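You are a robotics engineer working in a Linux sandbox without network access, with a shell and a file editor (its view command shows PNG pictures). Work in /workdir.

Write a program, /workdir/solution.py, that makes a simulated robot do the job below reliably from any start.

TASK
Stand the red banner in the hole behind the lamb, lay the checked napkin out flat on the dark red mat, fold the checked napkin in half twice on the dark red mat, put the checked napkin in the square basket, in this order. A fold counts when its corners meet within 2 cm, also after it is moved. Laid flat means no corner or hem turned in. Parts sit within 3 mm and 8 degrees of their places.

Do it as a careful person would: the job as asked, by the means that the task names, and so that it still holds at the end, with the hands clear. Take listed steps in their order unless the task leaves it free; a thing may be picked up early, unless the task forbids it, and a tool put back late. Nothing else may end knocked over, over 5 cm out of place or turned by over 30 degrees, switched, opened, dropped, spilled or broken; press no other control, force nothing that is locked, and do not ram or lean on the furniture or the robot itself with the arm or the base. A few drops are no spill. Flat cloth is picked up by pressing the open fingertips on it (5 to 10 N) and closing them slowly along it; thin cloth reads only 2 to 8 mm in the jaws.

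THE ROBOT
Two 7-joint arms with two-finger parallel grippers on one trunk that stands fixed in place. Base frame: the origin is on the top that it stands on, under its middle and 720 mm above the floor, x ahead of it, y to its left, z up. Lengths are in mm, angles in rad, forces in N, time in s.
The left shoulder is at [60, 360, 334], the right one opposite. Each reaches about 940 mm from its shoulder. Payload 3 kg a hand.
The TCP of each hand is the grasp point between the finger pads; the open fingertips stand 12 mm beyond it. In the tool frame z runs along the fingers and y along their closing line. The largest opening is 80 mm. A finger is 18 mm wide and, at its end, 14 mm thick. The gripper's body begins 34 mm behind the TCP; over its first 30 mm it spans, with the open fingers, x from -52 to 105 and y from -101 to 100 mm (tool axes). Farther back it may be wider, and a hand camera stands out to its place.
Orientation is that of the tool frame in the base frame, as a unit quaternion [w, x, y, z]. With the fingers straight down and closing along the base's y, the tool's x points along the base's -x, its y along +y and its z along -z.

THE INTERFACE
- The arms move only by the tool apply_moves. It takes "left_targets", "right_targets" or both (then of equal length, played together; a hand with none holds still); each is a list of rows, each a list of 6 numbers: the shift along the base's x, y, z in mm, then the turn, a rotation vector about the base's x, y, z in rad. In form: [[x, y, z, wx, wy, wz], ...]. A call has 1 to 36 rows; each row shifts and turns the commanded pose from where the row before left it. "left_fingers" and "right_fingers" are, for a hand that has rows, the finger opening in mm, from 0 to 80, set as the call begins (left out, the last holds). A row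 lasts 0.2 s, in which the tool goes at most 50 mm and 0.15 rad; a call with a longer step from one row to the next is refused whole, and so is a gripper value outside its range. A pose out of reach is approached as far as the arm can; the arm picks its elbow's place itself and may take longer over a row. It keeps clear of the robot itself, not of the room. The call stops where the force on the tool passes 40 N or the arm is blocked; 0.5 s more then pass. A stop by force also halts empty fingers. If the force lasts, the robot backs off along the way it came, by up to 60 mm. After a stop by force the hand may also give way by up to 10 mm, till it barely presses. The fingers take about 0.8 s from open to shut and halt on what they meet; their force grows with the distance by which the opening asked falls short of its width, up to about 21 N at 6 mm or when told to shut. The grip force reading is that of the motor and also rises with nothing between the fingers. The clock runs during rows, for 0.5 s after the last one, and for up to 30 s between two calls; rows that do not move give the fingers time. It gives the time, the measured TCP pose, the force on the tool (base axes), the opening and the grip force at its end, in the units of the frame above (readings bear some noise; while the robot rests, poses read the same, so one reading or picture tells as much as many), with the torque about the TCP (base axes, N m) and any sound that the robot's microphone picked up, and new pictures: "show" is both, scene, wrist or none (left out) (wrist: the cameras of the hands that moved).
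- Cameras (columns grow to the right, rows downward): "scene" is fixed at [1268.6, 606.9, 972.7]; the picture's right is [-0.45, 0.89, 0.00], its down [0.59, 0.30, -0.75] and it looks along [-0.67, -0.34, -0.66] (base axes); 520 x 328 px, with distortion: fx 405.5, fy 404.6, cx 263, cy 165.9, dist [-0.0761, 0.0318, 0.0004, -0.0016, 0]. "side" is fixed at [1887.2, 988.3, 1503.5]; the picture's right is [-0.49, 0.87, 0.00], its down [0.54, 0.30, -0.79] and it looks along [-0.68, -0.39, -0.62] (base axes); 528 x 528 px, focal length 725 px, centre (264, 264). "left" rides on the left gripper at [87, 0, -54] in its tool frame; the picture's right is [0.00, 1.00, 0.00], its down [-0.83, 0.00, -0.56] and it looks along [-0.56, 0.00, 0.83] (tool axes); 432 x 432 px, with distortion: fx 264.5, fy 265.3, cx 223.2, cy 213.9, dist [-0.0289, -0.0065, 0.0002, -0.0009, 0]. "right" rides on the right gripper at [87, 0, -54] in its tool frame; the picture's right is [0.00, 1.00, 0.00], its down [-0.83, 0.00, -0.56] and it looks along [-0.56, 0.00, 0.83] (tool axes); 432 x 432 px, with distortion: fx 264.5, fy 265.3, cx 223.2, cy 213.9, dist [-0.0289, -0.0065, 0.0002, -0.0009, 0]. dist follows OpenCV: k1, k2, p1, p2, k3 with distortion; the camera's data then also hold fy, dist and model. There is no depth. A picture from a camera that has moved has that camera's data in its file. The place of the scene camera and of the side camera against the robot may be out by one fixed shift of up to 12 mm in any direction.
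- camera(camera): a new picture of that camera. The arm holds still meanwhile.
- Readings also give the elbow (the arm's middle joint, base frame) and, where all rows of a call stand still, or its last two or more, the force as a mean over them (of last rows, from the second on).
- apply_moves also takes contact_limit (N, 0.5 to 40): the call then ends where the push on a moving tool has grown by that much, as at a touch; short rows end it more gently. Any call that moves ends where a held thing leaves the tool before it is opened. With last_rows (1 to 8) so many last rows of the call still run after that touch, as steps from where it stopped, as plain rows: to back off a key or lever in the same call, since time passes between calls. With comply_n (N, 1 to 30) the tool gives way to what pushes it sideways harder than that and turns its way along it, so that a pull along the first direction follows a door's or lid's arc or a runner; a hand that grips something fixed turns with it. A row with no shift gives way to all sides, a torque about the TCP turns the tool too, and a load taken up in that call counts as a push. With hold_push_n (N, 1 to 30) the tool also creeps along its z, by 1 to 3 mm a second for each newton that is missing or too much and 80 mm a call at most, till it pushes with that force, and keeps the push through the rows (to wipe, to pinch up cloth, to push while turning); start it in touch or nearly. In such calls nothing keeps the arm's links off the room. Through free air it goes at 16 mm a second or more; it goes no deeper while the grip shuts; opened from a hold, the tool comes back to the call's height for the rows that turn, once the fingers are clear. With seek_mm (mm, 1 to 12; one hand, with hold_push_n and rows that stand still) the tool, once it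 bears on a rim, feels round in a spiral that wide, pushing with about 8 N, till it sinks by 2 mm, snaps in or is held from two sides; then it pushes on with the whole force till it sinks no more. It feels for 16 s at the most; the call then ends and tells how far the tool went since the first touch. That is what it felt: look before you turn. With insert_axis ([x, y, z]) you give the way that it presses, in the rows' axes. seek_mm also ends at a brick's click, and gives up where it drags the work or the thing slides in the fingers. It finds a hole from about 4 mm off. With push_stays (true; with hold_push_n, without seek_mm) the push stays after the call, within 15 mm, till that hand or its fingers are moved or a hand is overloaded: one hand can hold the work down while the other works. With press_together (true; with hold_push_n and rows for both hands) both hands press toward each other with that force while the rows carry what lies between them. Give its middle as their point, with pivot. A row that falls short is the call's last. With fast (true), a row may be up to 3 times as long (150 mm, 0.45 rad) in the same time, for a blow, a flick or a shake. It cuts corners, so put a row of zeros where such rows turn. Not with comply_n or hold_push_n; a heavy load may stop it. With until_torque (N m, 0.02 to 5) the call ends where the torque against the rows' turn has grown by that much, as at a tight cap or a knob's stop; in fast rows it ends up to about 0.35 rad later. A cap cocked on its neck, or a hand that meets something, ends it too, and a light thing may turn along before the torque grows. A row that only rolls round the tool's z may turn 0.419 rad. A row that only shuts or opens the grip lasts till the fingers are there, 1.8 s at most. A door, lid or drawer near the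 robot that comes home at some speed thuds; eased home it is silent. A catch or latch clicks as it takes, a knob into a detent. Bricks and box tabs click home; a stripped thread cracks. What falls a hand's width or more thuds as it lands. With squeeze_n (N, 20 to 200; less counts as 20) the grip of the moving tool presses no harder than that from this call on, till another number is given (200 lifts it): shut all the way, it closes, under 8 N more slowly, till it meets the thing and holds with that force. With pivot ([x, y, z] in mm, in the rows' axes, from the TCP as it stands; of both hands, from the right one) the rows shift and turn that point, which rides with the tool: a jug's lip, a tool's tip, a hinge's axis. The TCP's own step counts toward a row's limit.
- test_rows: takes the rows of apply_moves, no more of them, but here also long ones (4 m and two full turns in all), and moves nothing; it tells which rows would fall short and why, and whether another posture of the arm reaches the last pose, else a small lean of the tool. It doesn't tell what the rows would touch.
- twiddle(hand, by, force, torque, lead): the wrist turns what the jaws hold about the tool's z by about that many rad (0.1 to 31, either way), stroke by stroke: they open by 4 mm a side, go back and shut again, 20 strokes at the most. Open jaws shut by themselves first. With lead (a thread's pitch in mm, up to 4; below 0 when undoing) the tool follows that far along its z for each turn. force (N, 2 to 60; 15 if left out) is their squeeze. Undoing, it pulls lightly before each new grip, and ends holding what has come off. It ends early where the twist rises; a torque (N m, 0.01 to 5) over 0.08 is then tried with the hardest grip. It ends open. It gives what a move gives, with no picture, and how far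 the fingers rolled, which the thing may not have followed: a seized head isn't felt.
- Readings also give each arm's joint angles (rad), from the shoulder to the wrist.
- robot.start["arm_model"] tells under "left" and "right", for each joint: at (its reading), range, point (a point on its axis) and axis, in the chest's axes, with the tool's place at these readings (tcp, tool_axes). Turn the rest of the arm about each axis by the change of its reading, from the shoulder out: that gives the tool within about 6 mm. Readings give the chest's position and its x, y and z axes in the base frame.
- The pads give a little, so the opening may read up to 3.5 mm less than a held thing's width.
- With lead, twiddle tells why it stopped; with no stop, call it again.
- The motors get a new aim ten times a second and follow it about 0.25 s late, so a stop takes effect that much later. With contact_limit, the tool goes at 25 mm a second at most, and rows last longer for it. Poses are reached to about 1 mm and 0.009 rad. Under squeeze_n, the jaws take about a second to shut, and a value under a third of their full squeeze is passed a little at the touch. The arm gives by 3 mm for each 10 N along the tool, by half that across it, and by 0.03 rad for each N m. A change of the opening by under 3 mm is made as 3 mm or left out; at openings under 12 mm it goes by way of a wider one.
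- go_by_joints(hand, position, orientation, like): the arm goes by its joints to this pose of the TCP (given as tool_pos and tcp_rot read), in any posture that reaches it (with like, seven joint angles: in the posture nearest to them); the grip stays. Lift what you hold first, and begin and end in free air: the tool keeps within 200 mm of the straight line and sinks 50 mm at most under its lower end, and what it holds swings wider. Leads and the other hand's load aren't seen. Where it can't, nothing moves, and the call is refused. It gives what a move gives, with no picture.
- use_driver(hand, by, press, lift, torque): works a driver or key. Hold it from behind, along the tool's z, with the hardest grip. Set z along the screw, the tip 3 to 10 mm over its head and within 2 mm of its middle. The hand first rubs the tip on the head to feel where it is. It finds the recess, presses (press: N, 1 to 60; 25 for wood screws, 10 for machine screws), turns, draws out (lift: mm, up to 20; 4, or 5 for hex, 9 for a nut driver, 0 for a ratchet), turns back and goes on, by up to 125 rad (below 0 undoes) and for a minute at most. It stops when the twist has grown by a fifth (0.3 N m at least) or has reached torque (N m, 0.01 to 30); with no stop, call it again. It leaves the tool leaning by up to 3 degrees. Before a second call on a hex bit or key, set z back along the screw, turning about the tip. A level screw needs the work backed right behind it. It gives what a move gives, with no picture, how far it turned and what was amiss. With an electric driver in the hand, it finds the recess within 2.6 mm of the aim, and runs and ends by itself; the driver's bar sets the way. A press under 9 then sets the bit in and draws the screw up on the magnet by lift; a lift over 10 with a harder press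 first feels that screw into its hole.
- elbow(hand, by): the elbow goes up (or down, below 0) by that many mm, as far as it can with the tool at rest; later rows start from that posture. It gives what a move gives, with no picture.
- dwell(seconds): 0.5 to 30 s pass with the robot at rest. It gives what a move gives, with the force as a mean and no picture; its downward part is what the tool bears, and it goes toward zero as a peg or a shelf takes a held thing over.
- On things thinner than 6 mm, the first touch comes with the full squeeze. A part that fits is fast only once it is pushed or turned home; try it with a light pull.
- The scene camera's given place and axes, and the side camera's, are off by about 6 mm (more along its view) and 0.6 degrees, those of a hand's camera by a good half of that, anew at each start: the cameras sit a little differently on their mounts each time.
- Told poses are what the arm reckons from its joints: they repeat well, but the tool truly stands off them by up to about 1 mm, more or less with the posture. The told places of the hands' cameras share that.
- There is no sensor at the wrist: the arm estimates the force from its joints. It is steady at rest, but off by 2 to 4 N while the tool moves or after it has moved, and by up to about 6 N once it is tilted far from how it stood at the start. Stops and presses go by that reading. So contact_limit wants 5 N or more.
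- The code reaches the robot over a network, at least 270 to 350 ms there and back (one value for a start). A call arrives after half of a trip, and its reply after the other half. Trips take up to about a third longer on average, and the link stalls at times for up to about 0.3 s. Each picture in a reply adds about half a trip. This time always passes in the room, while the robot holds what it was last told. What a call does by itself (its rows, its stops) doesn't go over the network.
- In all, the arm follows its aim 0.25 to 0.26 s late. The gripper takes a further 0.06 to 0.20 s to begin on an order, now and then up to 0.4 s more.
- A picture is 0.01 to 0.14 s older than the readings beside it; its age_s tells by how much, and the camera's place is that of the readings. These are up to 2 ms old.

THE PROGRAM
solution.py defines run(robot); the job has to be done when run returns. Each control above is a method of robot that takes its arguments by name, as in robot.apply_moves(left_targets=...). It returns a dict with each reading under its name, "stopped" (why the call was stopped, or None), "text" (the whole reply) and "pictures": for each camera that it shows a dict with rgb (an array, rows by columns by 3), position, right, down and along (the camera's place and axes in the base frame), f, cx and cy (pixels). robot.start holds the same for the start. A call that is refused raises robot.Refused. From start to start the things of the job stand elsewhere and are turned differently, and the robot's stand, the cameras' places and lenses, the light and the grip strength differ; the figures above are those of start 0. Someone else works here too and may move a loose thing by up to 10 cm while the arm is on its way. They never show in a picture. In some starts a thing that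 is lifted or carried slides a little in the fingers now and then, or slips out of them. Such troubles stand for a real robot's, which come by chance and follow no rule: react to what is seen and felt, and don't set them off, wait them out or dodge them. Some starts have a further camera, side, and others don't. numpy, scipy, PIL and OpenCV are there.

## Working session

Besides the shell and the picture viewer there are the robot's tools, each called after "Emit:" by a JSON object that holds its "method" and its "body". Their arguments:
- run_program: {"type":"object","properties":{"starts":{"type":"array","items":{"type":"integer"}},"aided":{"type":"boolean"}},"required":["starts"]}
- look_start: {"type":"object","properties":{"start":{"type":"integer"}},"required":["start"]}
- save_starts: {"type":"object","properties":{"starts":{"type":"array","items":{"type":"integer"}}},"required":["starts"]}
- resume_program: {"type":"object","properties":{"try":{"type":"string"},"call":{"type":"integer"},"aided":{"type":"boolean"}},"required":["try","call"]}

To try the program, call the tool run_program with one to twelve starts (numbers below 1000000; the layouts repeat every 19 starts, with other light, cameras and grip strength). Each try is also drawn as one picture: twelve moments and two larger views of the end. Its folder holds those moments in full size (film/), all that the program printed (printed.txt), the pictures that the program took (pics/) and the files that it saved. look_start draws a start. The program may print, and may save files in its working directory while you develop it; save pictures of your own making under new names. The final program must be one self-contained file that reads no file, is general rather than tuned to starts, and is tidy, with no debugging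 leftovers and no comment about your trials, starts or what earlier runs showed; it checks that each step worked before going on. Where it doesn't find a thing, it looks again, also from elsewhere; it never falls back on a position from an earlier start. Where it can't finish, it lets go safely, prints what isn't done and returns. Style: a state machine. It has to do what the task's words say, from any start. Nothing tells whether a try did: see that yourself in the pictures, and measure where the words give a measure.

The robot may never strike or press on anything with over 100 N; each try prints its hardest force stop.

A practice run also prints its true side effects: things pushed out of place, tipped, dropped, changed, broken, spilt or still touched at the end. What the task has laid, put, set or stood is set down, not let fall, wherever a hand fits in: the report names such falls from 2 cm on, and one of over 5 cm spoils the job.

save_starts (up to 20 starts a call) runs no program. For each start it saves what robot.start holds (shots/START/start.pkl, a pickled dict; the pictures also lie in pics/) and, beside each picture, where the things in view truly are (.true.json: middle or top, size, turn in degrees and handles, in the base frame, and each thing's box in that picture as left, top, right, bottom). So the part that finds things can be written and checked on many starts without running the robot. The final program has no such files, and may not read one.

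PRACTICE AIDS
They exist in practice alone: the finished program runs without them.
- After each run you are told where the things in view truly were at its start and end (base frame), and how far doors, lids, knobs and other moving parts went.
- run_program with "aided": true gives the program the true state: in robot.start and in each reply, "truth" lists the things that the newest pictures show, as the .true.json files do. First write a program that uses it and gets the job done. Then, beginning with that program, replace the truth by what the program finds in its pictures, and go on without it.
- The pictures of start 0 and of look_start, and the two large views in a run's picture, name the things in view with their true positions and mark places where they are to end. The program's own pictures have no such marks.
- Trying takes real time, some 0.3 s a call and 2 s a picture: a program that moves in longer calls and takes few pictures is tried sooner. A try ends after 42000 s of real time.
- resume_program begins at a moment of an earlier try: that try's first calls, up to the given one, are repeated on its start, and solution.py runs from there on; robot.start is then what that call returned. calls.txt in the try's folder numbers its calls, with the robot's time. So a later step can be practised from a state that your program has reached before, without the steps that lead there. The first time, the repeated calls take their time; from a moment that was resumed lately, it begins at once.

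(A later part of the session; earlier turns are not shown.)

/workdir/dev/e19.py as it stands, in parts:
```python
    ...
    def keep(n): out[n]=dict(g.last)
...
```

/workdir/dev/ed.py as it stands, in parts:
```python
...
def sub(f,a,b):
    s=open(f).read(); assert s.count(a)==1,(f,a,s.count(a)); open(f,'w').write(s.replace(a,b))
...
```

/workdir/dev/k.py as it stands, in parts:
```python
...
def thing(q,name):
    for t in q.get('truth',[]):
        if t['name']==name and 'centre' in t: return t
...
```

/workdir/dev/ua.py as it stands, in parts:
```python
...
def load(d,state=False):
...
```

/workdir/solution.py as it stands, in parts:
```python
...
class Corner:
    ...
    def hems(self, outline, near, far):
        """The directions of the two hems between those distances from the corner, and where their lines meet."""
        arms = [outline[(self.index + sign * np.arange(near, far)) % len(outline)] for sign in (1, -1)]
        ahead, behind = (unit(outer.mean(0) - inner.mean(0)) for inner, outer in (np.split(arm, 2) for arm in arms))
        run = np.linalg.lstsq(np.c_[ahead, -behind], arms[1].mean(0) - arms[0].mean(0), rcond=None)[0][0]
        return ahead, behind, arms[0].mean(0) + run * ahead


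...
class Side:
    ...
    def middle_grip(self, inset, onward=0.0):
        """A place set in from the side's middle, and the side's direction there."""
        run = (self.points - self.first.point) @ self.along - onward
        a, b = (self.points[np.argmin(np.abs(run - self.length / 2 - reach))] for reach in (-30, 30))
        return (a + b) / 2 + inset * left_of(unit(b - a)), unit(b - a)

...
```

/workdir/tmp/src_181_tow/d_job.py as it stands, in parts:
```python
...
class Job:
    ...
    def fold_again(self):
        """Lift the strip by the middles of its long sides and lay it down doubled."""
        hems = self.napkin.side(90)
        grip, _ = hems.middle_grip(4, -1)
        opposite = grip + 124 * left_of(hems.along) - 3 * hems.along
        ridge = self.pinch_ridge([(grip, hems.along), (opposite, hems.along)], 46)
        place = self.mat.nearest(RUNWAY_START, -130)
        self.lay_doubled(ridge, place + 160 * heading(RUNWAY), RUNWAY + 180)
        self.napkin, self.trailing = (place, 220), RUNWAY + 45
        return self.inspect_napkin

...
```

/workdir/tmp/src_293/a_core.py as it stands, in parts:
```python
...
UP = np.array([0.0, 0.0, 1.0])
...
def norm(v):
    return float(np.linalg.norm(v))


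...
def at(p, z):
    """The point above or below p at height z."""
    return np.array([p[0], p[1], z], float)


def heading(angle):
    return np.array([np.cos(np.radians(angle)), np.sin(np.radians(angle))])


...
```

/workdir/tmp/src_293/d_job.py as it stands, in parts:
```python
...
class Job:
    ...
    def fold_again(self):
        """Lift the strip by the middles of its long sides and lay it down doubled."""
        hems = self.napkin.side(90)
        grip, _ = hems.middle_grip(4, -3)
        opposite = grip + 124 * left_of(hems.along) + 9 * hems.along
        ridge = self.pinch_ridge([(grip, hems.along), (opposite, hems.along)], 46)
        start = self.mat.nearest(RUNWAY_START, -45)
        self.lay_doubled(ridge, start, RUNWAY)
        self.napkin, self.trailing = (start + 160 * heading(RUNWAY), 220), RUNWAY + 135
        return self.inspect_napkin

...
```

Emit:
{"method": "run_program", "body": {"starts": [607,608,609,610,611,612,613,614,615,616,617,618], "aided": true}}

```text
start 607: the program ran to its end; ended at 454 s after 148 calls; force stops 0; side effects: napkin basket was pushed out of place; picture: runs/295_start607/film.png
truly, at the start (base frame, mm): plaster lamb middle [271.0, 226.0, 40.0], turned 153.0 degrees; easter banner middle [408.0, 218.0, 73.0], turned -81.0 degrees; checked napkin middle [599.0, 322.0, 11.0], its own corners [[504.0, 440.0, 1.0], [507.0, 224.0, 1.0], [690.0, 192.0, 1.0], [683.0, 427.0, 1.0]], 48% lying open; dark red mat top [406.0, -148.0, 4.0], turned -91.0 degrees; square basket top [361.0, 413.0, 5.0], turned -90.0 degrees; square basket middle [361.0, 413.0, 15.0], turned -90.0 degrees; dark red mat middle [406.0, -148.0, 2.0], turned -91.0 degrees; banner block middle [404.0, 245.0, 12.0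], turned -81.0 degrees; dye bowl middle [290.0, 750.0, 80.0], turned 0.0 degrees; white egg middle [546.0, 742.0, 71.0], turned 0.0 degrees
truly, at the end (base frame, mm): plaster lamb middle [271.0, 226.0, 40.0], turned 153.0 degrees; easter banner middle [334.0, 193.0, 71.0], turned -28.0 degrees; checked napkin middle [592.0, 41.0, 18.0], its own corners [[504.0, 40.0, 13.0], [497.0, 43.0, 22.0], [504.0, 36.0, 14.0], [512.0, 42.0, 15.0]], 24% lying open; dark red mat top [406.0, -148.0, 4.0], turned -91.0 degrees; square basket top [599.0, 30.0, 9.0], turned -138.0 degrees; square basket middle [599.0, 30.0, 19.0], turned -138.0 degrees; dark red mat middle [406.0, -148.0, 2.0], turned -91.0 degrees; banner block middle [404.0, 245.0, 12.0], turned -82.0 degrees; small t-shirt middle [369.0, -584.0, 52.0], its own corners (two of the hem, then the upper outer ends) [[479.0, -559.0, 55.0], [476.0, -634.0, 49.0], [397.0, -651.0, 51.0], [400.0, -521.0, 52.0]], the middle of its top edge [480.0, -582.0, 51.0], 29% lying open; folded t-shirt middle [376.0, -582.0, 31.0], turned -89.0 degrees; folded t-shirt middle [387.0, -589.0, 10.0], turned -91.0 degrees
H47 (17,33,22)(15,33,31)(-1,17,23) F41 (29,29,-1)(33,21,0)(23,17,-1) N18 (8,2,0)(17,7,0)(8,5,6) N18 (5,1,0)(18,0,0)(10,3,2) L16 (3,3,-1)(10,-1,1)(0,10,8) {on:-5,skew:9,side:22} [0.24/17 g25] t=454 real 784

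start 608: the program ran to its end; ended at 435 s after 138 calls; force stops 0; side effects: napkin basket was pushed out of place; picture: runs/295_start608/film.png
truly, at the start (base frame, mm): plaster lamb middle [226.0, 230.0, 40.0], turned 152.0 degrees; easter banner middle [435.0, 214.0, 73.0], turned -84.0 degrees; checked napkin middle [599.0, 322.0, 11.0], its own corners [[504.0, 440.0, 1.0], [507.0, 224.0, 1.0], [690.0, 192.0, 1.0], [683.0, 427.0, 1.0]], 48% lying open; dark red mat top [447.0, -151.0, 4.0], turned -90.0 degrees; square basket top [361.0, 413.0, 5.0], turned -90.0 degrees; dark red mat middle [447.0, -151.0, 2.0], turned -90.0 degrees; white egg middle [546.0, 742.0, 71.0], turned 0.0 degrees; square basket middle [361.0, 413.0, 15.0], turned -90.0 degrees; white egg middle [494.0, 794.0, 71.0], turned 0.0 degrees; banner block middle [432.0, 241.0, 12.0], turned -84.0 degrees; dye bowl middle [290.0, 750.0, 80.0], turned 0.0 degrees; boiled egg tray middle [520.0, 820.0, 50.0], turned 90.0 degrees; white egg middle [546.0, 846.0, 71.0], turned 0.0 degrees
truly, at the end (base frame, mm): plaster lamb middle [225.0, 231.0, 40.0], turned 152.0 degrees; easter banner middle [286.0, 194.0, 71.0], turned -36.0 degrees; checked napkin middle [585.0, 52.0, 19.0], its own corners [[492.0, 51.0, 18.0], [494.0, 40.0, 17.0], [493.0, 43.0, 16.0], [491.0, 46.0, 15.0]], 24% lying open; dark red mat top [447.0, -151.0, 4.0], turned -90.0 degrees; square basket top [591.0, 40.0, 9.0], turned -135.0 degrees; square basket middle [591.0, 40.0, 19.0], turned -135.0 degrees; banner block middle [431.0, 241.0, 12.0], turned -84.0 degrees; dark red mat middle [447.0, -151.0, 2.0], turned -90.0 degrees; small t-shirt middle [369.0, -584.0, 52.0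], its own corners (two of the hem, then the upper outer ends) [[479.0, -559.0, 55.0], [476.0, -634.0, 49.0], [397.0, -651.0, 51.0], [400.0, -521.0, 52.0]], the middle of its top edge [480.0, -582.0, 51.0], 29% lying open; folded t-shirt middle [376.0, -582.0, 31.0], turned -89.0 degrees; folded t-shirt middle [387.0, -589.0, 10.0], turned -91.0 degrees
H34 (20,17,2)(21,11,1)(-4,-7,4) F29 (15,22,0)(4,9,0)(3,-4,4) N15 (6,10,7)(0,6,0)(1,-4,2) L11 (5,6,2)(1,4,-1)(-1,-3,1) {on:-3,skew:9,side:22} [0.24/11 g7] t=435 real 748

start 609: the program ran to its end; ended at 434 s after 138 calls; force stops 0; side effects: napkin basket was pushed out of place; picture: runs/295_start609/film.png
truly, at the start (base frame, mm): plaster lamb middle [292.0, 217.0, 40.0], turned 162.0 degrees; easter banner middle [437.0, 200.0, 73.0], turned -83.0 degrees; checked napkin middle [599.0, 322.0, 11.0], its own corners [[504.0, 440.0, 1.0], [507.0, 224.0, 1.0], [690.0, 192.0, 1.0], [683.0, 427.0, 1.0]], 48% lying open; dark red mat top [414.0, -150.0, 4.0], turned -90.0 degrees; square basket top [361.0, 413.0, 5.0], turned -90.0 degrees; square basket middle [361.0, 413.0, 15.0], turned -90.0 degrees; dark red mat middle [414.0, -150.0, 2.0], turned -90.0 degrees; white egg middle [546.0, 742.0, 71.0], turned 0.0 degrees; banner block middle [433.0, 227.0, 12.0], turned -83.0 degrees; white egg middle [494.0, 794.0, 71.0], turned 0.0 degrees; dye bowl middle [290.0, 750.0, 80.0], turned 0.0 degrees; boiled egg tray middle [520.0, 820.0, 50.0], turned 90.0 degrees; white egg middle [546.0, 846.0, 71.0], turned 0.0 degrees
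truly, at the end (base frame, mm): plaster lamb middle [291.0, 217.0, 40.0], turned 163.0 degrees; easter banner middle [359.0, 192.0, 71.0], turned -26.0 degrees; checked napkin middle [568.0, 58.0, 17.0], its own corners [[476.0, 58.0, 22.0], [474.0, 51.0, 21.0], [478.0, 56.0, 22.0], [476.0, 54.0, 17.0]], 24% lying open; dark red mat top [414.0, -150.0, 4.0], turned -90.0 degrees; square basket top [576.0, 56.0, 9.0], turned -131.0 degrees; square basket middle [576.0, 56.0, 19.0], turned -131.0 degrees; banner block middle [434.0, 227.0, 12.0], turned -84.0 degrees; dark red mat middle [414.0, -150.0, 2.0], turned -90.0 degrees; small t-shirt middle [369.0, -584.0, 52.0], its own corners (two of the hem, then the upper outer ends) [[479.0, -559.0, 55.0], [476.0, -634.0, 49.0], [397.0, -651.0, 51.0], [400.0, -521.0, 52.0]], the middle of its top edge [480.0, -582.0, 51.0], 29% lying open; folded t-shirt middle [376.0, -582.0, 31.0], turned -89.0 degrees; folded t-shirt middle [387.0, -589.0, 10.0], turned -91.0 degrees
H30 (26,15,4)(27,14,1)(2,1,6) F26 (18,18,-3)(5,9,-3)(5,-2,3) N12 (3,6,-4)(0,1,-9)(0,0,3) L7 (0,3,0)(-3,0,-5)(-6,-1,-1) {on:-5,skew:9,side:30} [0.24/7 g17] t=434 real 761

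start 610: the program ran to its end; ended at 793 s after 265 calls; force stops 0; side effects: napkin basket was pushed out of place; picture: runs/295_start610/film.png
truly, at the start (base frame, mm): plaster lamb middle [277.0, 204.0, 40.0], turned -178.0 degrees; easter banner middle [411.0, 214.0, 73.0], turned -78.0 degrees; checked napkin middle [599.0, 322.0, 11.0], its own corners [[504.0, 440.0, 1.0], [507.0, 224.0, 1.0], [690.0, 192.0, 1.0], [683.0, 427.0, 1.0]], 48% lying open; dark red mat top [414.0, -145.0, 4.0], turned -89.0 degrees; square basket top [361.0, 413.0, 5.0], turned -90.0 degrees; square basket middle [361.0, 413.0, 15.0], turned -90.0 degrees; dark red mat middle [414.0, -145.0, 2.0], turned -89.0 degrees; banner block middle [406.0, 241.0, 12.0], turned -78.0 degrees; white egg middle [546.0, 742.0, 71.0], turned 0.0 degrees; white egg middle [494.0, 794.0, 71.0], turned 0.0 degrees
truly, at the end (base frame, mm): plaster lamb middle [277.0, 205.0, 40.0], turned -177.0 degrees; easter banner middle [345.0, 194.0, 71.0], turned -28.0 degrees; checked napkin middle [594.0, 42.0, 20.0], its own corners [[512.0, 57.0, 28.0], [508.0, 36.0, 10.0], [504.0, 51.0, 11.0], [507.0, 49.0, 10.0]], 25% lying open; dark red mat top [414.0, -145.0, 4.0], turned -89.0 degrees; square basket top [601.0, 29.0, 9.0], turned -140.0 degrees; square basket middle [601.0, 29.0, 19.0], turned -140.0 degrees; dark red mat middle [414.0, -145.0, 2.0], turned -89.0 degrees; banner block middle [407.0, 241.0, 12.0], turned -79.0 degrees; small t-shirt middle [369.0, -584.0, 52.0], its own corners (two of the hem, then the upper outer ends) [[479.0, -559.0, 55.0], [476.0, -634.0, 49.0], [397.0, -651.0, 51.0], [400.0, -521.0, 52.0]], the middle of its top edge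 [480.0, -582.0, 51.0], 29% lying open; folded t-shirt middle [376.0, -582.0, 31.0], turned -89.0 degrees; folded t-shirt middle [387.0, -589.0, 10.0], turned -91.0 degrees
H44 (-1,33,25)(14,14,2)(0,-7,5) F43 (34,27,-1)(6,-2,-1)(8,-5,2) N34 (25,16,-1)(0,-4,-1)(0,-7,2) N34 (30,11,10)(1,-4,-1)(4,-6,2) N34 (28,8,12)(-1,-6,0)(4,-6,3) N19 (10,1,8)(1,-5,-2)(-4,-8,-2) L27 (10,-1,17)(1,-4,-1)(-8,-13,-1) {on:-8,skew:11,side:22} [0.25/28 g23] t=793 real 1400

start 611: the program ran to its end; ended at 1272 s after 392 calls; force stops 1, the hardest at 40 N; side effects: napkin basket was pushed out of place; picture: runs/295_start611/film.png
truly, at the start (base frame, mm): plaster lamb middle [225.0, 224.0, 40.0], turned 161.0 degrees; easter banner middle [430.0, 217.0, 73.0], turned -98.0 degrees; checked napkin middle [599.0, 322.0, 11.0], its own corners [[504.0, 440.0, 1.0], [507.0, 224.0, 1.0], [690.0, 192.0, 1.0], [683.0, 427.0, 1.0]], 48% lying open; dark red mat top [419.0, -157.0, 4.0], turned -89.0 degrees; square basket top [361.0, 413.0, 5.0], turned -90.0 degrees; square basket middle [361.0, 413.0, 15.0], turned -90.0 degrees; white egg middle [546.0, 742.0, 71.0], turned 0.0 degrees; banner block middle [433.0, 244.0, 12.0], turned -98.0 degrees; dark red mat middle [419.0, -157.0, 2.0], turned -89.0 degrees; white egg middle [494.0, 794.0, 71.0], turned 0.0 degrees; dye bowl middle [290.0, 750.0, 80.0], turned 0.0 degrees; boiled egg tray middle [520.0, 820.0, 50.0], turned 90.0 degrees
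truly, at the end (base frame, mm): plaster lamb middle [225.0, 224.0, 40.0], turned 161.0 degrees; easter banner middle [291.0, 195.0, 71.0], turned -34.0 degrees; checked napkin middle [571.0, 54.0, 19.0], its own corners [[492.0, 54.0, 11.0], [498.0, 46.0, 27.0], [480.0, 47.0, 21.0], [488.0, 50.0, 10.0]], 24% lying open; dark red mat top [419.0, -157.0, 4.0], turned -89.0 degrees; square basket top [584.0, 46.0, 9.0], turned -132.0 degrees; square basket middle [584.0, 46.0, 19.0], turned -132.0 degrees; banner block middle [433.0, 243.0, 12.0], turned -98.0 degrees; dark red mat middle [419.0, -157.0, 2.0], turned -89.0 degrees; small t-shirt middle [369.0, -584.0, 52.0], its own corners (two of the hem, then the upper outer ends) [[479.0, -559.0, 55.0], [476.0, -634.0, 49.0], [397.0, -651.0, 51.0], [400.0, -521.0, 52.0]], the middle of its top edge [480.0, -582.0, 51.0], 29% lying open; folded t-shirt middle [376.0, -582.0, 31.0], turned -89.0 degrees; folded t-shirt middle [387.0, -589.0, 10.0], turned -91.0 degrees
spread_napkin: the right hand holds no cloth
spread_napkin: stopped in row 2 (left hand): the force on the tool passed its limit at 40 N (the readings are from after the stop)
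H37 (24,14,1)(24,13,2)(5,-12,19) F28 (9,11,-3)(3,0,-4)(20,-16,-1) N25 (9,5,-7)(1,1,-13)(14,-17,0) L20 (13,-4,-10)(8,-4,-11)(12,-13,6) {on:-5,skew:9,side:22} [0.24/20 g7] t=1272 real 2060

start 612: the program ran to its end; ended at 460 s after 149 calls; force stops 0; side effects: napkin basket was pushed out of place; picture: runs/295_start612/film.png
truly, at the start (base frame, mm): plaster lamb middle [275.0, 246.0, 40.0], turned 169.0 degrees; easter banner middle [432.0, 209.0, 73.0], turned -103.0 degrees; checked napkin middle [599.0, 322.0, 11.0], its own corners [[504.0, 440.0, 1.0], [507.0, 224.0, 1.0], [690.0, 192.0, 1.0], [683.0, 427.0, 1.0]], 48% lying open; dark red mat top [438.0, -153.0, 4.0], turned -91.0 degrees; square basket top [361.0, 413.0, 5.0], turned -90.0 degrees; square basket middle [361.0, 413.0, 15.0], turned -90.0 degrees; dark red mat middle [438.0, -153.0, 2.0], turned -91.0 degrees; banner block middle [438.0, 236.0, 12.0], turned -103.0 degrees
truly, at the end (base frame, mm): plaster lamb middle [275.0, 246.0, 40.0], turned 169.0 degrees; easter banner middle [344.0, 226.0, 71.0], turned -27.0 degrees; checked napkin middle [566.0, 53.0, 18.0], its own corners [[477.0, 47.0, 19.0], [475.0, 40.0, 30.0], [473.0, 39.0, 24.0], [480.0, 42.0, 10.0]], 25% lying open; dark red mat top [438.0, -153.0, 4.0], turned -91.0 degrees; square basket top [574.0, 55.0, 9.0], turned -128.0 degrees; square basket middle [574.0, 55.0, 19.0], turned -128.0 degrees; dark red mat middle [438.0, -153.0, 2.0], turned -91.0 degrees; banner block middle [438.0, 235.0, 12.0], turned -103.0 degrees; small t-shirt middle [369.0, -584.0, 52.0], its own corners (two of the hem, then the upper outer ends) [[479.0, -559.0, 55.0], [476.0, -634.0, 49.0],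 [397.0, -651.0, 51.0], [400.0, -521.0, 52.0]], the middle of its top edge [480.0, -582.0, 51.0], 29% lying open; folded t-shirt middle [376.0, -582.0, 31.0], turned -89.0 degrees; folded t-shirt middle [387.0, -589.0, 10.0], turned -91.0 degrees
H26 (18,19,7)(18,17,3)(3,3,9) F21 (16,13,-2)(7,6,-2)(7,1,0) N13 (2,1,-8)(3,-1,-13)(3,1,-1) N15 (5,-1,-3)(4,-3,-13)(-1,-2,2) L20 (8,3,-5)(7,-3,-14)(2,-1,6) {on:-3,skew:9,side:22} [0.25/21 g23] t=460 real 807

start 613: the program ran to its end; ended at 547 s after 184 calls; force stops 0; side effects: napkin basket was pushed out of place; picture: runs/295_start613/film.png
truly, at the start (base frame, mm): plaster lamb middle [269.0, 225.0, 40.0], turned 163.0 degrees; easter banner middle [439.0, 226.0, 73.0], turned -88.0 degrees; checked napkin middle [599.0, 322.0, 11.0], its own corners [[504.0, 440.0, 1.0], [507.0, 224.0, 1.0], [690.0, 192.0, 1.0], [683.0, 427.0, 1.0]], 48% lying open; dark red mat top [398.0, -149.0, 4.0], turned -90.0 degrees; square basket top [361.0, 413.0, 5.0], turned -90.0 degrees; square basket middle [361.0, 413.0, 15.0], turned -90.0 degrees; banner block middle [438.0, 254.0, 12.0], turned -88.0 degrees; dark red mat middle [398.0, -149.0, 2.0], turned -90.0 degrees; dye bowl middle [290.0, 750.0, 80.0], turned 0.0 degrees; white egg middle [546.0, 742.0, 71.0], turned 0.0 degrees; white egg middle [494.0, 794.0, 71.0], turned 0.0 degrees
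truly, at the end (base frame, mm): plaster lamb middle [269.0, 225.0, 40.0], turned 163.0 degrees; easter banner middle [334.0, 197.0, 71.0], turned -36.0 degrees; checked napkin middle [479.0, 80.0, 17.0], its own corners [[399.0, 36.0, 20.0], [425.0, 34.0, 15.0], [415.0, 16.0, 11.0], [402.0, 35.0, 26.0]], 27% lying open; dark red mat top [398.0, -149.0, 4.0], turned -90.0 degrees; square basket top [497.0, 74.0, 9.0], turned -105.0 degrees; square basket middle [497.0, 74.0, 19.0], turned -105.0 degrees; banner block middle [436.0, 253.0, 12.0], turned -87.0 degrees; dark red mat middle [398.0, -149.0, 2.0], turned -90.0 degrees; small t-shirt middle [369.0, -584.0, 52.0], its own corners (two of the hem, then the upper outer ends) [[479.0, -559.0, 55.0], [476.0, -634.0, 49.0], [397.0, -651.0, 51.0], [400.0, -521.0, 52.0]], the middle of its top edge [480.0, -582.0, 51.0], 29% lying open; folded t-shirt middle [376.0, -582.0, 31.0], turned -89.0 degrees; folded t-shirt middle [387.0, -589.0, 10.0], turned -91.0 degrees
H55 (6,47,29)(5,40,31)(-8,25,24) F47 (30,36,0)(32,26,1)(23,22,0) N48 (31,37,0)(30,33,3)(27,24,0) N52 (28,45,7)(24,38,7)(18,24,0) N46 (16,43,3)(18,40,7)(18,21,-3) N38 (11,36,4)(13,33,15)(16,20,3) N42 (6,35,14)(11,34,23)(23,16,5) N38 (7,28,11)(12,32,18)(31,10,4) L27 (3,25,9)(4,23,15)(20,6,4) {on:-5,skew:9,side:30} [0.27/27 g28] t=546 real 935

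start 614: the program ran to its end; ended at 473 s after 151 calls; force stops 1, the hardest at 47 N; side effects: napkin basket was pushed out of place; picture: runs/295_start614/film.png
truly, at the start (base frame, mm): plaster lamb middle [268.0, 437.0, 40.0], turned 177.0 degrees; easter banner middle [476.0, 413.0, 73.0], turned -57.0 degrees; checked napkin middle [599.0, 522.0, 11.0], its own corners [[504.0, 640.0, 1.0], [507.0, 424.0, 1.0], [690.0, 392.0, 1.0], [683.0, 627.0, 1.0]], 48% lying open; dark red mat top [394.0, 46.0, 4.0], turned -91.0 degrees; square basket top [361.0, 613.0, 5.0], turned -90.0 degrees; dark red mat middle [394.0, 46.0, 2.0], turned -91.0 degrees; dye bowl middle [290.0, 950.0, 80.0], turned 0.0 degrees
truly, at the end (base frame, mm): plaster lamb middle [269.0, 437.0, 40.0], turned 177.0 degrees; easter banner middle [340.0, 443.0, 71.0], turned 18.0 degrees; checked napkin middle [590.0, 110.0, 16.0], its own corners [[527.0, 137.0, 10.0], [480.0, 83.0, 11.0], [480.0, 86.0, 11.0], [535.0, 130.0, 10.0]], 31% lying open; dark red mat top [394.0, 46.0, 4.0], turned -91.0 degrees; square basket top [579.0, 86.0, 9.0], turned -130.0 degrees; square basket middle [579.0, 86.0, 19.0], turned -130.0 degrees; small t-shirt middle [369.0, -384.0, 52.0], its own corners (two of the hem, then the upper outer ends) [[479.0, -359.0, 55.0], [476.0, -435.0, 49.0], [397.0, -451.0, 51.0], [400.0, -322.0, 52.0]], the middle of its top edge [480.0, -382.0, 49.0], 28% lying open; folded t-shirt middle [376.0, -382.0, 31.0], turned -89.0 degrees; dark red mat middle [394.0, 46.0, 2.0], turned -91.0 degrees; folded t-shirt middle [387.0, -389.0, 10.0], turned -91.0 degrees; banner block middle [462.0, 435.0, 12.0], turned -57.0 degrees
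H50 (12,35,31)(13,28,30)(-1,-8,8) F42 (36,22,0)(31,10,0)(7,-8,2) N25 (21,4,0)(21,2,0)(-2,-5,5) N21 (20,0,0)(19,-1,1)(-1,-3,1) L72 (69,3,-1)(70,-8,-1)(-2,-2,0) {on:-8,skew:11,side:22} [0.31/72 g6] t=472 real 913

start 615: the program ran to its end; ended at 433 s after 138 calls; force stops 0; side effects: napkin basket was pushed out of place; picture: runs/295_start615/film.png
truly, at the start (base frame, mm): plaster lamb middle [273.0, 198.0, 40.0], turned 173.0 degrees; easter banner middle [403.0, 216.0, 73.0], turned -95.0 degrees; checked napkin middle [599.0, 322.0, 11.0], its own corners [[504.0, 440.0, 1.0], [507.0, 224.0, 1.0], [690.0, 192.0, 1.0], [683.0, 427.0, 1.0]], 48% lying open; dark red mat top [402.0, -154.0, 4.0], turned -90.0 degrees; square basket top [361.0, 413.0, 5.0], turned -90.0 degrees; square basket middle [361.0, 413.0, 15.0], turned -90.0 degrees; dark red mat middle [402.0, -154.0, 2.0], turned -90.0 degrees; banner block middle [405.0, 243.0, 12.0], turned -95.0 degrees; white egg middle [546.0, 742.0, 71.0], turned 0.0 degrees; dye bowl middle [290.0, 750.0, 80.0], turned 0.0 degrees
truly, at the end (base frame, mm): plaster lamb middle [273.0, 198.0, 40.0], turned 173.0 degrees; easter banner middle [339.0, 175.0, 71.0], turned -40.0 degrees; checked napkin middle [591.0, 38.0, 17.0], its own corners [[497.0, 28.0, 10.0], [496.0, 37.0, 22.0], [494.0, 36.0, 16.0], [498.0, 36.0, 11.0]], 25% lying open; dark red mat top [402.0, -154.0, 4.0], turned -90.0 degrees; square basket top [594.0, 35.0, 9.0], turned -137.0 degrees; square basket middle [594.0, 35.0, 19.0], turned -137.0 degrees; dark red mat middle [402.0, -154.0, 2.0], turned -90.0 degrees; banner block middle [404.0, 243.0, 12.0], turned -94.0 degrees; small t-shirt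 middle [369.0, -584.0, 52.0], its own corners (two of the hem, then the upper outer ends) [[479.0, -559.0, 55.0], [476.0, -634.0, 49.0], [397.0, -651.0, 51.0], [400.0, -521.0, 52.0]], the middle of its top edge [480.0, -582.0, 51.0], 29% lying open; folded t-shirt middle [376.0, -582.0, 31.0], turned -89.0 degrees; folded t-shirt middle [387.0, -589.0, 10.0], turned -91.0 degrees
H29 (10,17,3)(9,13,3)(-15,2,8) F21 (16,13,-1)(8,1,-1)(5,2,3) N9 (4,-1,-1)(1,-3,-1)(1,4,5) L15 (-4,-8,-6)(3,-3,-5)(2,-1,6) {on:-5,skew:9,side:22} [0.25/15 g10] t=433 real 766

start 616: the program ran to its end; ended at 442 s after 139 calls; force stops 0; side effects: napkin basket was pushed out of place; picture: runs/295_start616/film.png
truly, at the start (base frame, mm): plaster lamb middle [288.0, 199.0, 40.0], turned 172.0 degrees; easter banner middle [464.0, 207.0, 73.0], turned -57.0 degrees; checked napkin middle [599.0, 322.0, 11.0], its own corners [[504.0, 440.0, 1.0], [507.0, 224.0, 1.0], [690.0, 192.0, 1.0], [683.0, 427.0, 1.0]], 48% lying open; dark red mat top [413.0, -155.0, 4.0], turned -89.0 degrees; square basket top [361.0, 413.0, 5.0], turned -90.0 degrees; dark red mat middle [413.0, -155.0, 2.0], turned -89.0 degrees; square basket middle [361.0, 413.0, 15.0], turned -90.0 degrees; banner block middle [449.0, 230.0, 12.0], turned -57.0 degrees; white egg middle [546.0, 742.0, 71.0], turned 0.0 degrees; white egg middle [494.0, 794.0, 71.0], turned 0.0 degrees
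truly, at the end (base frame, mm): plaster lamb middle [288.0, 199.0, 40.0], turned 172.0 degrees; easter banner middle [357.0, 181.0, 71.0], turned -28.0 degrees; checked napkin middle [586.0, 42.0, 16.0], its own corners [[493.0, 48.0, 19.0], [495.0, 42.0, 16.0], [490.0, 44.0, 15.0], [490.0, 44.0, 14.0]], 26% lying open; dark red mat top [413.0, -155.0, 4.0], turned -89.0 degrees; square basket top [590.0, 40.0, 9.0], turned -134.0 degrees; square basket middle [590.0, 40.0, 19.0], turned -134.0 degrees; banner block middle [449.0, 229.0, 12.0], turned -57.0 degrees; dark red mat middle [413.0, -155.0, 2.0], turned -89.0 degrees; small t-shirt middle [369.0, -584.0, 52.0], its own corners (two of the hem, then the upper outer ends) [[479.0, -559.0, 55.0], [476.0, -634.0, 49.0], [397.0, -651.0, 51.0], [400.0, -521.0, 52.0]], the middle of its top edge [480.0, -582.0, 51.0], 29% lying open; folded t-shirt middle [376.0, -582.0, 31.0], turned -89.0 degrees; folded t-shirt middle [387.0, -589.0, 10.0], turned -91.0 degrees
H28 (18,17,5)(19,12,3)(1,-6,7) F24 (18,16,-1)(7,6,-1)(5,-5,2) N9 (4,6,2)(1,1,-1)(0,-3,5) L7 (5,1,4)(0,0,-1)(2,-5,1) {on:-3,skew:9,side:22} [0.26/7 g3] t=441 real 774

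start 617: the program ran to its end; ended at 487 s after 162 calls; force stops 0; side effects: napkin basket was pushed out of place; picture: runs/295_start617/film.png
truly, at the start (base frame, mm): plaster lamb middle [278.0, 445.0, 40.0], turned 171.0 degrees; easter banner middle [438.0, 410.0, 73.0], turned -93.0 degrees; checked napkin middle [599.0, 522.0, 11.0], its own corners [[504.0, 640.0, 1.0], [507.0, 424.0, 1.0], [690.0, 392.0, 1.0], [683.0, 627.0, 1.0]], 48% lying open; dark red mat top [394.0, 48.0, 4.0], turned -92.0 degrees; square basket top [361.0, 613.0, 5.0], turned -90.0 degrees; banner block middle [439.0, 437.0, 12.0], turned -93.0 degrees; dark red mat middle [394.0, 48.0, 2.0], turned -92.0 degrees; square basket middle [361.0, 613.0, 15.0], turned -90.0 degrees
truly, at the end (base frame, mm): plaster lamb middle [277.0, 444.0, 40.0], turned 171.0 degrees; easter banner middle [347.0, 445.0, 71.0], turned 18.0 degrees; checked napkin middle [589.0, 83.0, 19.0], its own corners [[549.0, 171.0, 10.0], [512.0, 73.0, 14.0], [489.0, 80.0, 10.0], [504.0, 77.0, 10.0]], 30% lying open; dark red mat top [395.0, 48.0, 4.0], turned -92.0 degrees; square basket top [587.0, 70.0, 9.0], turned -138.0 degrees; square basket middle [587.0, 70.0, 19.0], turned -138.0 degrees; small t-shirt middle [369.0, -384.0, 52.0], its own corners (two of the hem, then the upper outer ends) [[479.0, -359.0, 55.0], [476.0, -434.0, 49.0], [397.0, -451.0, 51.0], [400.0, -322.0, 52.0]], the middle of its top edge [480.0, -382.0, 50.0], 29% lying open; folded t-shirt middle [376.0, -382.0, 31.0], turned -89.0 degrees; folded t-shirt middle [387.0, -389.0, 10.0], turned -91.0 degrees; dark red mat middle [395.0, 48.0, 2.0], turned -92.0 degrees
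H55 (9,43,29)(10,37,30)(-1,-5,3) F49 (35,35,0)(27,20,0)(4,-1,1) N32 (30,12,0)(22,4,11)(10,-1,0) N34 (33,8,5)(18,-1,3)(11,-4,1) N35 (35,3,0)(17,-3,3)(21,-1,0) L109 (107,22,0)(8,-13,0)(11,-21,4) {on:-5,skew:9,side:30} [0.30/10,15 g1] t=487 real 898

start 618: the program ran to its end; ended at 498 s after 157 calls; force stops 0; side effects: napkin basket was pushed out of place; picture: runs/295_start618/film.png
truly, at the start (base frame, mm): plaster lamb middle [241.0, 214.0, 40.0], turned 162.0 degrees; easter banner middle [447.0, 212.0, 73.0], turned -98.0 degrees; checked napkin middle [599.0, 322.0, 11.0], its own corners [[504.0, 440.0, 1.0], [507.0, 224.0, 1.0], [690.0, 192.0, 1.0], [683.0, 427.0, 1.0]], 48% lying open; dark red mat top [405.0, -152.0, 4.0], turned -91.0 degrees; square basket top [361.0, 413.0, 5.0], turned -90.0 degrees; square basket middle [361.0, 413.0, 15.0], turned -90.0 degrees; white egg middle [546.0, 742.0, 71.0], turned 0.0 degrees; dye bowl middle [290.0, 750.0, 80.0], turned 0.0 degrees; dark red mat middle [405.0, -152.0, 2.0], turned -91.0 degrees; white egg middle [494.0, 794.0, 71.0], turned 0.0 degrees; banner block middle [451.0, 239.0, 12.0], turned -98.0 degrees; boiled egg tray middle [520.0, 820.0, 50.0], turned 90.0 degrees; white egg middle [546.0, 846.0, 71.0], turned 0.0 degrees; white egg middle [494.0, 898.0, 71.0], turned 0.0 degrees
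truly, at the end (base frame, mm): plaster lamb middle [241.0, 214.0, 40.0], turned 162.0 degrees; easter banner middle [307.0, 186.0, 71.0], turned -32.0 degrees; checked napkin middle [533.0, 74.0, 19.0], its own corners [[459.0, 37.0, 10.0], [458.0, 34.0, 19.0], [473.0, 8.0, 20.0], [457.0, 40.0, 10.0]], 26% lying open; dark red mat top [405.0, -152.0, 4.0], turned -91.0 degrees; square basket top [543.0, 64.0, 9.0], turned -116.0 degrees; square basket middle [543.0, 64.0, 19.0], turned -116.0 degrees; banner block middle [451.0, 239.0, 12.0], turned -98.0 degrees; dark red mat middle [405.0, -152.0, 2.0], turned -91.0 degrees; small t-shirt middle [369.0, -584.0, 52.0], its own corners (two of the hem, then the upper outer ends) [[479.0, -559.0, 55.0], [476.0, -634.0, 49.0], [397.0, -651.0, 51.0], [400.0, -521.0, 52.0]], the middle of its top edge [480.0, -582.0, 51.0], 29% lying open; folded t-shirt middle [376.0, -582.0, 31.0], turned -89.0 degrees; folded t-shirt middle [387.0, -589.0, 10.0], turned -91.0 degrees
H51 (18,33,24)(16,35,34)(4,13,23) F43 (26,30,0)(32,29,1)(21,11,0) N39 (23,28,4)(26,29,2)(17,14,6) N38 (11,31,-8)(14,34,-11)(10,31,-5) N39 (6,35,-12)(7,37,-13)(4,37,-11) L37 (11,30,-10)(11,34,-10)(8,29,-1) {on:-8,skew:11,side:22} [0.26/37 g45] t=498 real 885
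```

```bash
cd /workdir; cat > dev/bias3.py <<'EOF'
from k import *
from multiprocessing import Pool
M=np.array([at(heading(45),0),at(heading(135),0),UP])
def one(f):
    try: keep=pickle.load(open(f,'rb'))[3]
    except Exception: return
    F=L=N=None; laid=False; fold=False
    for n,st,q in keep:
        t=thing(q,'checked napkin')
        if st=='lay_in_basket': laid=True
        if not t: continue
        C=np.array(t['own_corners'])
        if st=='nip_corners' and F is None and not laid: F=C
        if st=='lay_in_basket' and N is None: N=C
        if st=='check_corners' and laid and L is None: L=C
    if F is None or L is None or N is None: return
    return f.split('/')[-2],(F-F[2])@M.T,(N-N[2])@M.T,(L-L[2])@M.T
fs=[f for f in sorted(glob.glob('/workdir/runs/*/keep.pkl')) if int(f.split('/')[-2][:3])>=181]
R=[r for r in Pool(4).map(one,fs) if r]; pickle.dump(R,open('/workdir/tmp/b3.pkl','wb'))
from collections import Counter
Q=lambda C:max(norm(a-b) for a,b in combinations(C,2))
for run,n in Counter(r[0][:3] for r in R).items(): print(run,n,[round(Q(r[3])) for r in R if r[0][:3]==run],np.median([r[1][[0,3,1],:2].ravel() for r in R if r[0][:3]==run],0).round())
EOF
time python3 dev/bias3.py
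```

```text
real	0m5.627s
user	0m1.640s
sys	0m4.366s
```

```bash
cd /workdir; sed -i "s/if st=='lay_in_basket' and N is None: N=C/if not laid: N=C/; s/except Exception: return/except Exception as e: print(e); return/" dev/bias3.py; ls runs/*/keep.pkl | wc -l; ls runs/*/keep.pkl | tail -2; python3 - <<'EOF'
import pickle
k=pickle.load(open('/workdir/runs/295_start608/keep.pkl','rb'))[3]
print([(n,st,'truth' in q) for n,st,q in k][-12:])
EOF
time python3 dev/bias3.py | tail -40
```

```text
675
runs/295_start617/keep.pkl
runs/295_start618/keep.pkl
[(86, 'fold_again', True), (93, 'inspect_napkin', True), (94, 'nip_corners', True), (101, 'check_corners', True), (102, 'check_corners', True), (103, 'inspect_basket', True), (104, 'inspect_basket', True), (113, 'inspect_basket', True), (114, 'inspect_basket', True), (115, 'take_open_edge', True), (137, 'check_corners', True), (138, 'check_corners', True)]
real	0m2.636s
user	0m1.445s
sys	0m2.331s
```

```bash
cd /workdir; sed -i "s/if st=='lay_in_basket': laid=True/if st=='take_open_edge': laid=True/; s/>=181/>=100/" dev/bias3.py; time python3 dev/bias3.py | tail -40
```

```text
170 10 [13, 15, 10, 17, 18, 34, 22, 13, 17, 13] [13. 18.  4.  8.  6.  0.]
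173 6 [11, 16, 13, 13, 17, 17] [14. 14.  7.  3.  6. -2.]
174 10 [20, 28, 19, 13, 12, 13, 24, 12, 11, 13] [11. 19.  6.  4.  5. -0.]
176 2 [18, 36] [15. 19.  8.  0.  7. -1.]
177 12 [11, 15, 15, 17, 12, 13, 21, 13, 16, 12, 14, 18] [14. 18.  6.  4.  6.  0.]
178 1 [36] [14. 21. 11. 14.  8. -2.]
179 11 [22, 12, 17, 24, 7, 15, 13, 13, 27, 15, 15] [12. 18.  6.  5.  5.  0.]
181 4 [25, 179, 19, 25] [  1.  -9.   3. -15. -14.  -0.]
182 9 [20, 10, 9, 16, 13, 14, 12, 12, 13] [18. 18.  9.  9.  6.  1.]
208 12 [18, 11, 9, 8, 16, 31, 18, 12, 10, 12, 15, 19] [14. 18.  7. 10.  6.  1.]
218 12 [16, 13, 32, 18, 15, 7, 12, 10, 11, 12, 16, 13] [13. 21.  7. 10.  7.  2.]
222 12 [14, 12, 11, 19, 31, 9, 8, 24, 15, 17, 11, 12] [14. 20.  6.  6.  4. -0.]
223 12 [13, 10, 5, 24, 23, 11, 13, 37, 12, 10, 9, 12] [16. 19.  6. 10.  6.  2.]
233 12 [13, 16, 13, 17, 17, 101, 12, 13, 13, 17, 13, 12] [17. 16.  6.  5.  6. -1.]
242 12 [12, 28, 23, 16, 15, 23, 9, 7, 13, 19, 17, 14] [14. 17.  6.  1.  6. -0.]
245 11 [17, 13, 14, 15, 17, 13, 10, 22, 16, 17, 18] [12. 19.  4.  6.  4. -4.]
264 12 [20, 11, 18, 8, 12, 12, 12, 15, 12, 6, 22, 14] [14. 17.  5.  2.  6. -0.]
268 11 [6, 14, 17, 14, 21, 6, 11, 15, 15, 23, 13] [11. 19.  4. 10.  5. -1.]
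282 12 [10, 16, 21, 16, 20, 19, 19, 8, 19, 8, 12, 7] [16. 17.  6.  5.  5. -4.]
292 12 [13, 14, 16, 8, 13, 9, 8, 16, 17, 11, 10, 8] [16. 19.  6.  9.  5. -3.]
295 12 [17, 11, 7, 28, 20, 21, 27, 72, 15, 7, 109, 37] [22. 22.  7.  9.  7. -1.]
real	0m17.924s
user	0m2.773s
sys	0m4.766s
```

```bash
cd /workdir; cat > dev/bias4.py <<'EOF'
from k import *
from scipy.stats import spearmanr
R=[r for r in pickle.load(open('/workdir/tmp/b3.pkl','rb')) if int(r[0][:3])>=182]
Q=lambda C:max(norm(a-b) for a,b in combinations(C,2))
R=[r for r in R if Q(r[1])<38]
y=np.array([Q(r[3]) for r in R]); dz=np.array([np.ptp(r[3][:,2]) for r in R]); fl=np.array([Q(r[3][:,:2]) for r in R]); print(len(y),(y>=20).mean())
Fs={'FQ':lambda r:Q(r[1]),'NQ':lambda r:Q(r[2]),'Ndz':lambda r:np.ptp(r[2][:,2]),'Nflat':lambda r:Q(r[2][:,:2])}
for i in (0,3,1):
    for j,a in enumerate('uvz'): Fs[a+str(i)]=lambda r,i=i,j=j:r[1][i,j]
Fs['v0-v3']=lambda r:r[1][0,1]-r[1][3,1]; Fs['u0-u3']=lambda r:r[1][0,0]-r[1][3,0]
Fs['lead0']=lambda r:(r[1][0,1]-r[1][0,0])*.707;Fs['lead3']=lambda r:(r[1][3,1]-r[1][3,0])*.707;Fs['lead1']=lambda r:(r[1][1,1]-r[1][1,0])*.707
for n,f in Fs.items():
    x=np.array([f(r) for r in R]); o=np.array_split(np.argsort(x,kind='stable'),4)
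    print('%-6s rho Q %.2f dz %.2f flat %.2f'%(n,spearmanr(x,y)[0],spearmanr(x,dz)[0],spearmanr(x,fl)[0]),' | '.join('%4.0f: %.1f %d/%d'%(np.median(x[i]),np.median(y[i]),(y[i]>=19.5).sum(),len(i)) for i in o))
EOF
python3 dev/bias4.py
```

```text
145 0.13793103448275862
FQ     rho Q -0.09 dz -0.14 flat 0.03   19: 13.0 6/37 |   23: 13.9 5/36 |   25: 14.4 5/36 |   29: 13.1 5/36
NQ     rho Q 0.46 dz 0.35 flat 0.37    8: 11.6 1/37 |   10: 12.7 4/36 |   12: 15.1 5/36 |   18: 17.4 11/36
Ndz    rho Q 0.38 dz 0.35 flat 0.28    3: 13.0 2/37 |    5: 12.0 0/36 |    7: 14.3 6/36 |   12: 17.6 13/36
Nflat  rho Q 0.27 dz 0.12 flat 0.31    6: 12.2 5/37 |    8: 13.4 6/36 |   10: 13.1 4/36 |   13: 15.7 6/36
u0     rho Q -0.06 dz -0.13 flat -0.01   10: 13.4 6/37 |   13: 14.4 3/36 |   16: 14.7 8/36 |   18: 12.6 4/36
v0     rho Q -0.19 dz -0.25 flat -0.05   12: 16.0 12/37 |   17: 12.3 4/36 |   20: 13.4 2/36 |   23: 13.3 3/36
z0     rho Q 0.08 dz -0.07 flat 0.14   -2: 13.1 7/37 |   -2: 12.3 3/36 |   -1: 15.0 3/36 |    0: 13.6 8/36
u3     rho Q -0.11 dz -0.22 flat -0.03    4: 14.5 5/37 |    5: 12.8 5/36 |    7: 13.1 6/36 |    9: 13.3 5/36
v3     rho Q -0.32 dz -0.30 flat -0.20   -2: 17.1 11/37 |    5: 13.7 4/36 |   10: 12.0 2/36 |   12: 12.2 4/36
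z3     rho Q 0.05 dz -0.09 flat 0.11   -2: 13.1 6/37 |   -2: 12.3 4/36 |   -1: 14.8 3/36 |    0: 14.0 8/36
u1     rho Q 0.14 dz 0.17 flat 0.03    4: 14.0 2/37 |    5: 12.3 4/36 |    6: 14.5 6/36 |    8: 13.9 9/36
v1     rho Q -0.14 dz -0.09 flat -0.15   -5: 13.5 7/37 |   -2: 15.0 8/36 |    1: 13.6 1/36 |    3: 12.3 5/36
z1     rho Q 0.22 dz 0.15 flat 0.19    1: 12.2 4/37 |    2: 13.6 4/36 |    3: 14.9 4/36 |    6: 14.5 9/36
v0-v3  rho Q 0.30 dz 0.20 flat 0.30    8: 12.2 5/37 |   10: 13.0 4/36 |   13: 14.0 4/36 |   17: 15.6 8/36
u0-u3  rho Q 0.05 dz 0.02 flat 0.07    5: 12.4 5/37 |    7: 14.2 5/36 |    8: 13.9 6/36 |   10: 13.1 5/36
lead0  rho Q -0.12 dz -0.14 flat -0.02   -2: 15.0 8/37 |    2: 13.1 8/36 |    4: 12.6 2/36 |    7: 14.2 3/36
lead3  rho Q -0.30 dz -0.24 flat -0.19   -6: 16.0 9/37 |   -1: 13.4 6/36 |    2: 12.2 4/36 |    4: 12.6 2/36
lead1  rho Q -0.20 dz -0.18 flat -0.15   -8: 14.9 10/37 |   -5: 13.9 7/36 |   -4: 12.3 2/36 |   -2: 13.1 2/36
```

```bash
cd /workdir; grep -il "wall\|tuck\|rim" dev/x*.py dev/e*.py | tr '\n' ' '; echo; grep -l "lay_in_basket" dev/x*.py | sort -V | tr '\n' ' '; echo; for f in $(ls dev/x*.py | sort -V | tail -52); do echo "$f: $(grep -o "PAR('[a-z_A-Z0-9]*'" $f | cut -d"'" -f2 | sort -u | tr '\n' ' ') | $(grep -o '^def [a-z_]*' $f | cut -c5- | grep -v '^exp' | tr '\n' ' ')"; done | cut -c5-170
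```

```text
dev/x75.py dev/e21.py dev/e22.py dev/e23.py dev/e24.py dev/e26.py dev/e27.py dev/e28.py dev/e32.py dev/e48.py dev/e50.py dev/e65.py dev/e66.py 
dev/x60.py dev/x62.py dev/x63.py dev/x64.py dev/x66.py dev/x80.py dev/x83.py dev/x106.py dev/x112.py 
x61.py: down up  | spread_napkin 
x62.py:  | lead 
x63.py: push seq take  | mark gather_corners lead lay_in_basket 
x64.py: cures first_  | mark pat lay_in_basket 
x65.py:  | lead 
x66.py:  | peek take_open_edge lay_in_basket 
x67.py: desc inw pats pitch w wide yaw z  | say 
x68.py: desc pitch splay w wide yaw z  | say 
x69.py: seq  | say 
x70.py:  | say 
x71.py:  | say 
x72.py: grip open path peek  | fetch_napkin spread_napkin 
x73.py: a peek  | 
x74.py: a lift path v  | 
x75.py: crimps go  | say 
x76.py:  | say 
x77.py: wide  | say 
x78.py: f s w  | say 
x79.py:  | 
x80.py: inset  | 
x81.py:  | 
x82.py: near  | show nip pat bow 
x83.py:  | _nipc _lay 
x84.py: in mode  | tell flat 
x85.py:  | 
x86.py:  | 
x87.py:  | _ld 
x88.py:  | _fa 
x89.py:  | 
x90.py:  | _stress 
x91.py:  | 
x92.py:  | 
x93.py:  | 
x94.py:  | 
x95.py:  | _stress 
x96.py:  | _cc _nc 
x97.py:  | _cc _nc _g 
x98.py:  | 
x99.py:  | _flatten 
x100.py:  | 
x101.py: drag go in more on open  | say 
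x102.py: at depth drag go in open wide  | say sides 
x103.py:  | 
x104.py:  | spread_napkin 
x105.py: across  | halving_grips 
x106.py:  | check_corners 
x107.py:  | _peek _flatten 
x108.py:  | _peek _flatten 
x109.py:  | _flatten _stress 
x110.py:  | _flatten _stress 
x111.py: inset on peek pitch side skew splay taut turn  | _peek _fa 
x112.py: inset on pause pitch side skew splay stop taut turn way  | _mark fold_again nip_corners check_corners 
```

```bash
cd /workdir; grep -n "middle_grip(4\|\* hems.along" src/d_job.py; cat > dev/e70.py <<'EOF'
from ed import *
sub(D,"hems.middle_grip(4, -3)","hems.middle_grip(4, -1)")
sub(D,"+ 9 * hems.along","+ 7 * hems.along")
EOF
cd dev; PYTHONPATH=. python3 e70.py; cd ..; cat src/[a-z]_*.py > solution.py; python3 -c "import solution"; diff solution.py tmp/final_293.py; grep -n -i "wall\|tuck\|rim" dev/x75.py | cut -c1-200; ls runs | tail -2; tail -n 2 runs/295_start612/calls.txt runs/295_start607/calls.txt; for r in 293_start597 294_start615 294_start608 288_start573 288_start574 288_start579; do echo $r; tail -n 16 runs/$r/calls.txt | cut -d' ' -f1,2 | tr '\n' ';'; echo; done
```

```text
502:        grip, _ = hems.middle_grip(4, -3)
503:        opposite = grip + 124 * left_of(hems.along) + 9 * hems.along
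1321,1322c1321,1322
<         grip, _ = hems.middle_grip(4, -1)
<         opposite = grip + 124 * left_of(hems.along) + 7 * hems.along
---
>         grip, _ = hems.middle_grip(4, -3)
>         opposite = grip + 124 * left_of(hems.along) + 9 * hems.along
8:    for inset, opening, shut, extra in PAR('crimps', [(27, 40, 3, 8)]):
18:        arms.rise([RIGHT], 120, step=25); say(job, 'crimp %s w%.1f' % ((inset, opening, shut), w))
295_start617
295_start618
==> runs/295_start612/calls.txt <==
148 456.9 s apply_moves
149 459.6 s apply_moves

==> runs/295_start607/calls.txt <==
147 451.1 s apply_moves
148 453.7 s apply_moves
293_start597
190 584.2;191 586.9;192 590.2;193 593.1;194 596.0;195 602.0;196 604.5;197 606.0;198 614.1;199 617.7;200 624.5;201 626.0;202 627.8;203 632.3;204 635.0;205 637.7;
294_start615
161 496.2;162 499.1;163 501.9;164 508.6;165 511.1;166 512.3;167 520.4;168 523.9;169 530.8;170 532.0;171 533.8;172 535.9;173 539.6;174 542.5;175 545.4;176 548.1;
294_start608
138 435.1;139 437.8;140 441.1;141 444.0;142 446.9;143 453.2;144 455.7;145 457.2;146 465.2;147 468.5;148 475.6;149 477.0;150 478.9;151 483.4;152 486.1;153 488.8;
288_start573
143 443.4;144 446.0;145 449.3;146 452.2;147 455.1;148 461.6;149 464.1;150 465.6;151 473.6;152 477.1;153 484.0;154 485.4;155 487.3;156 491.7;157 494.6;158 497.1;
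288_start574
148 446.1;149 448.8;150 452.0;151 454.9;152 457.7;153 464.0;154 466.4;155 467.9;156 476.0;157 479.4;158 486.3;159 487.6;160 489.4;161 493.8;162 496.5;163 499.1;
288_start579
159 491.9;160 494.5;161 497.9;162 500.7;163 503.5;164 510.0;165 512.4;166 513.8;167 521.8;168 527.0;169 534.0;170 535.2;171 537.0;172 541.4;173 544.1;174 547.3;
```

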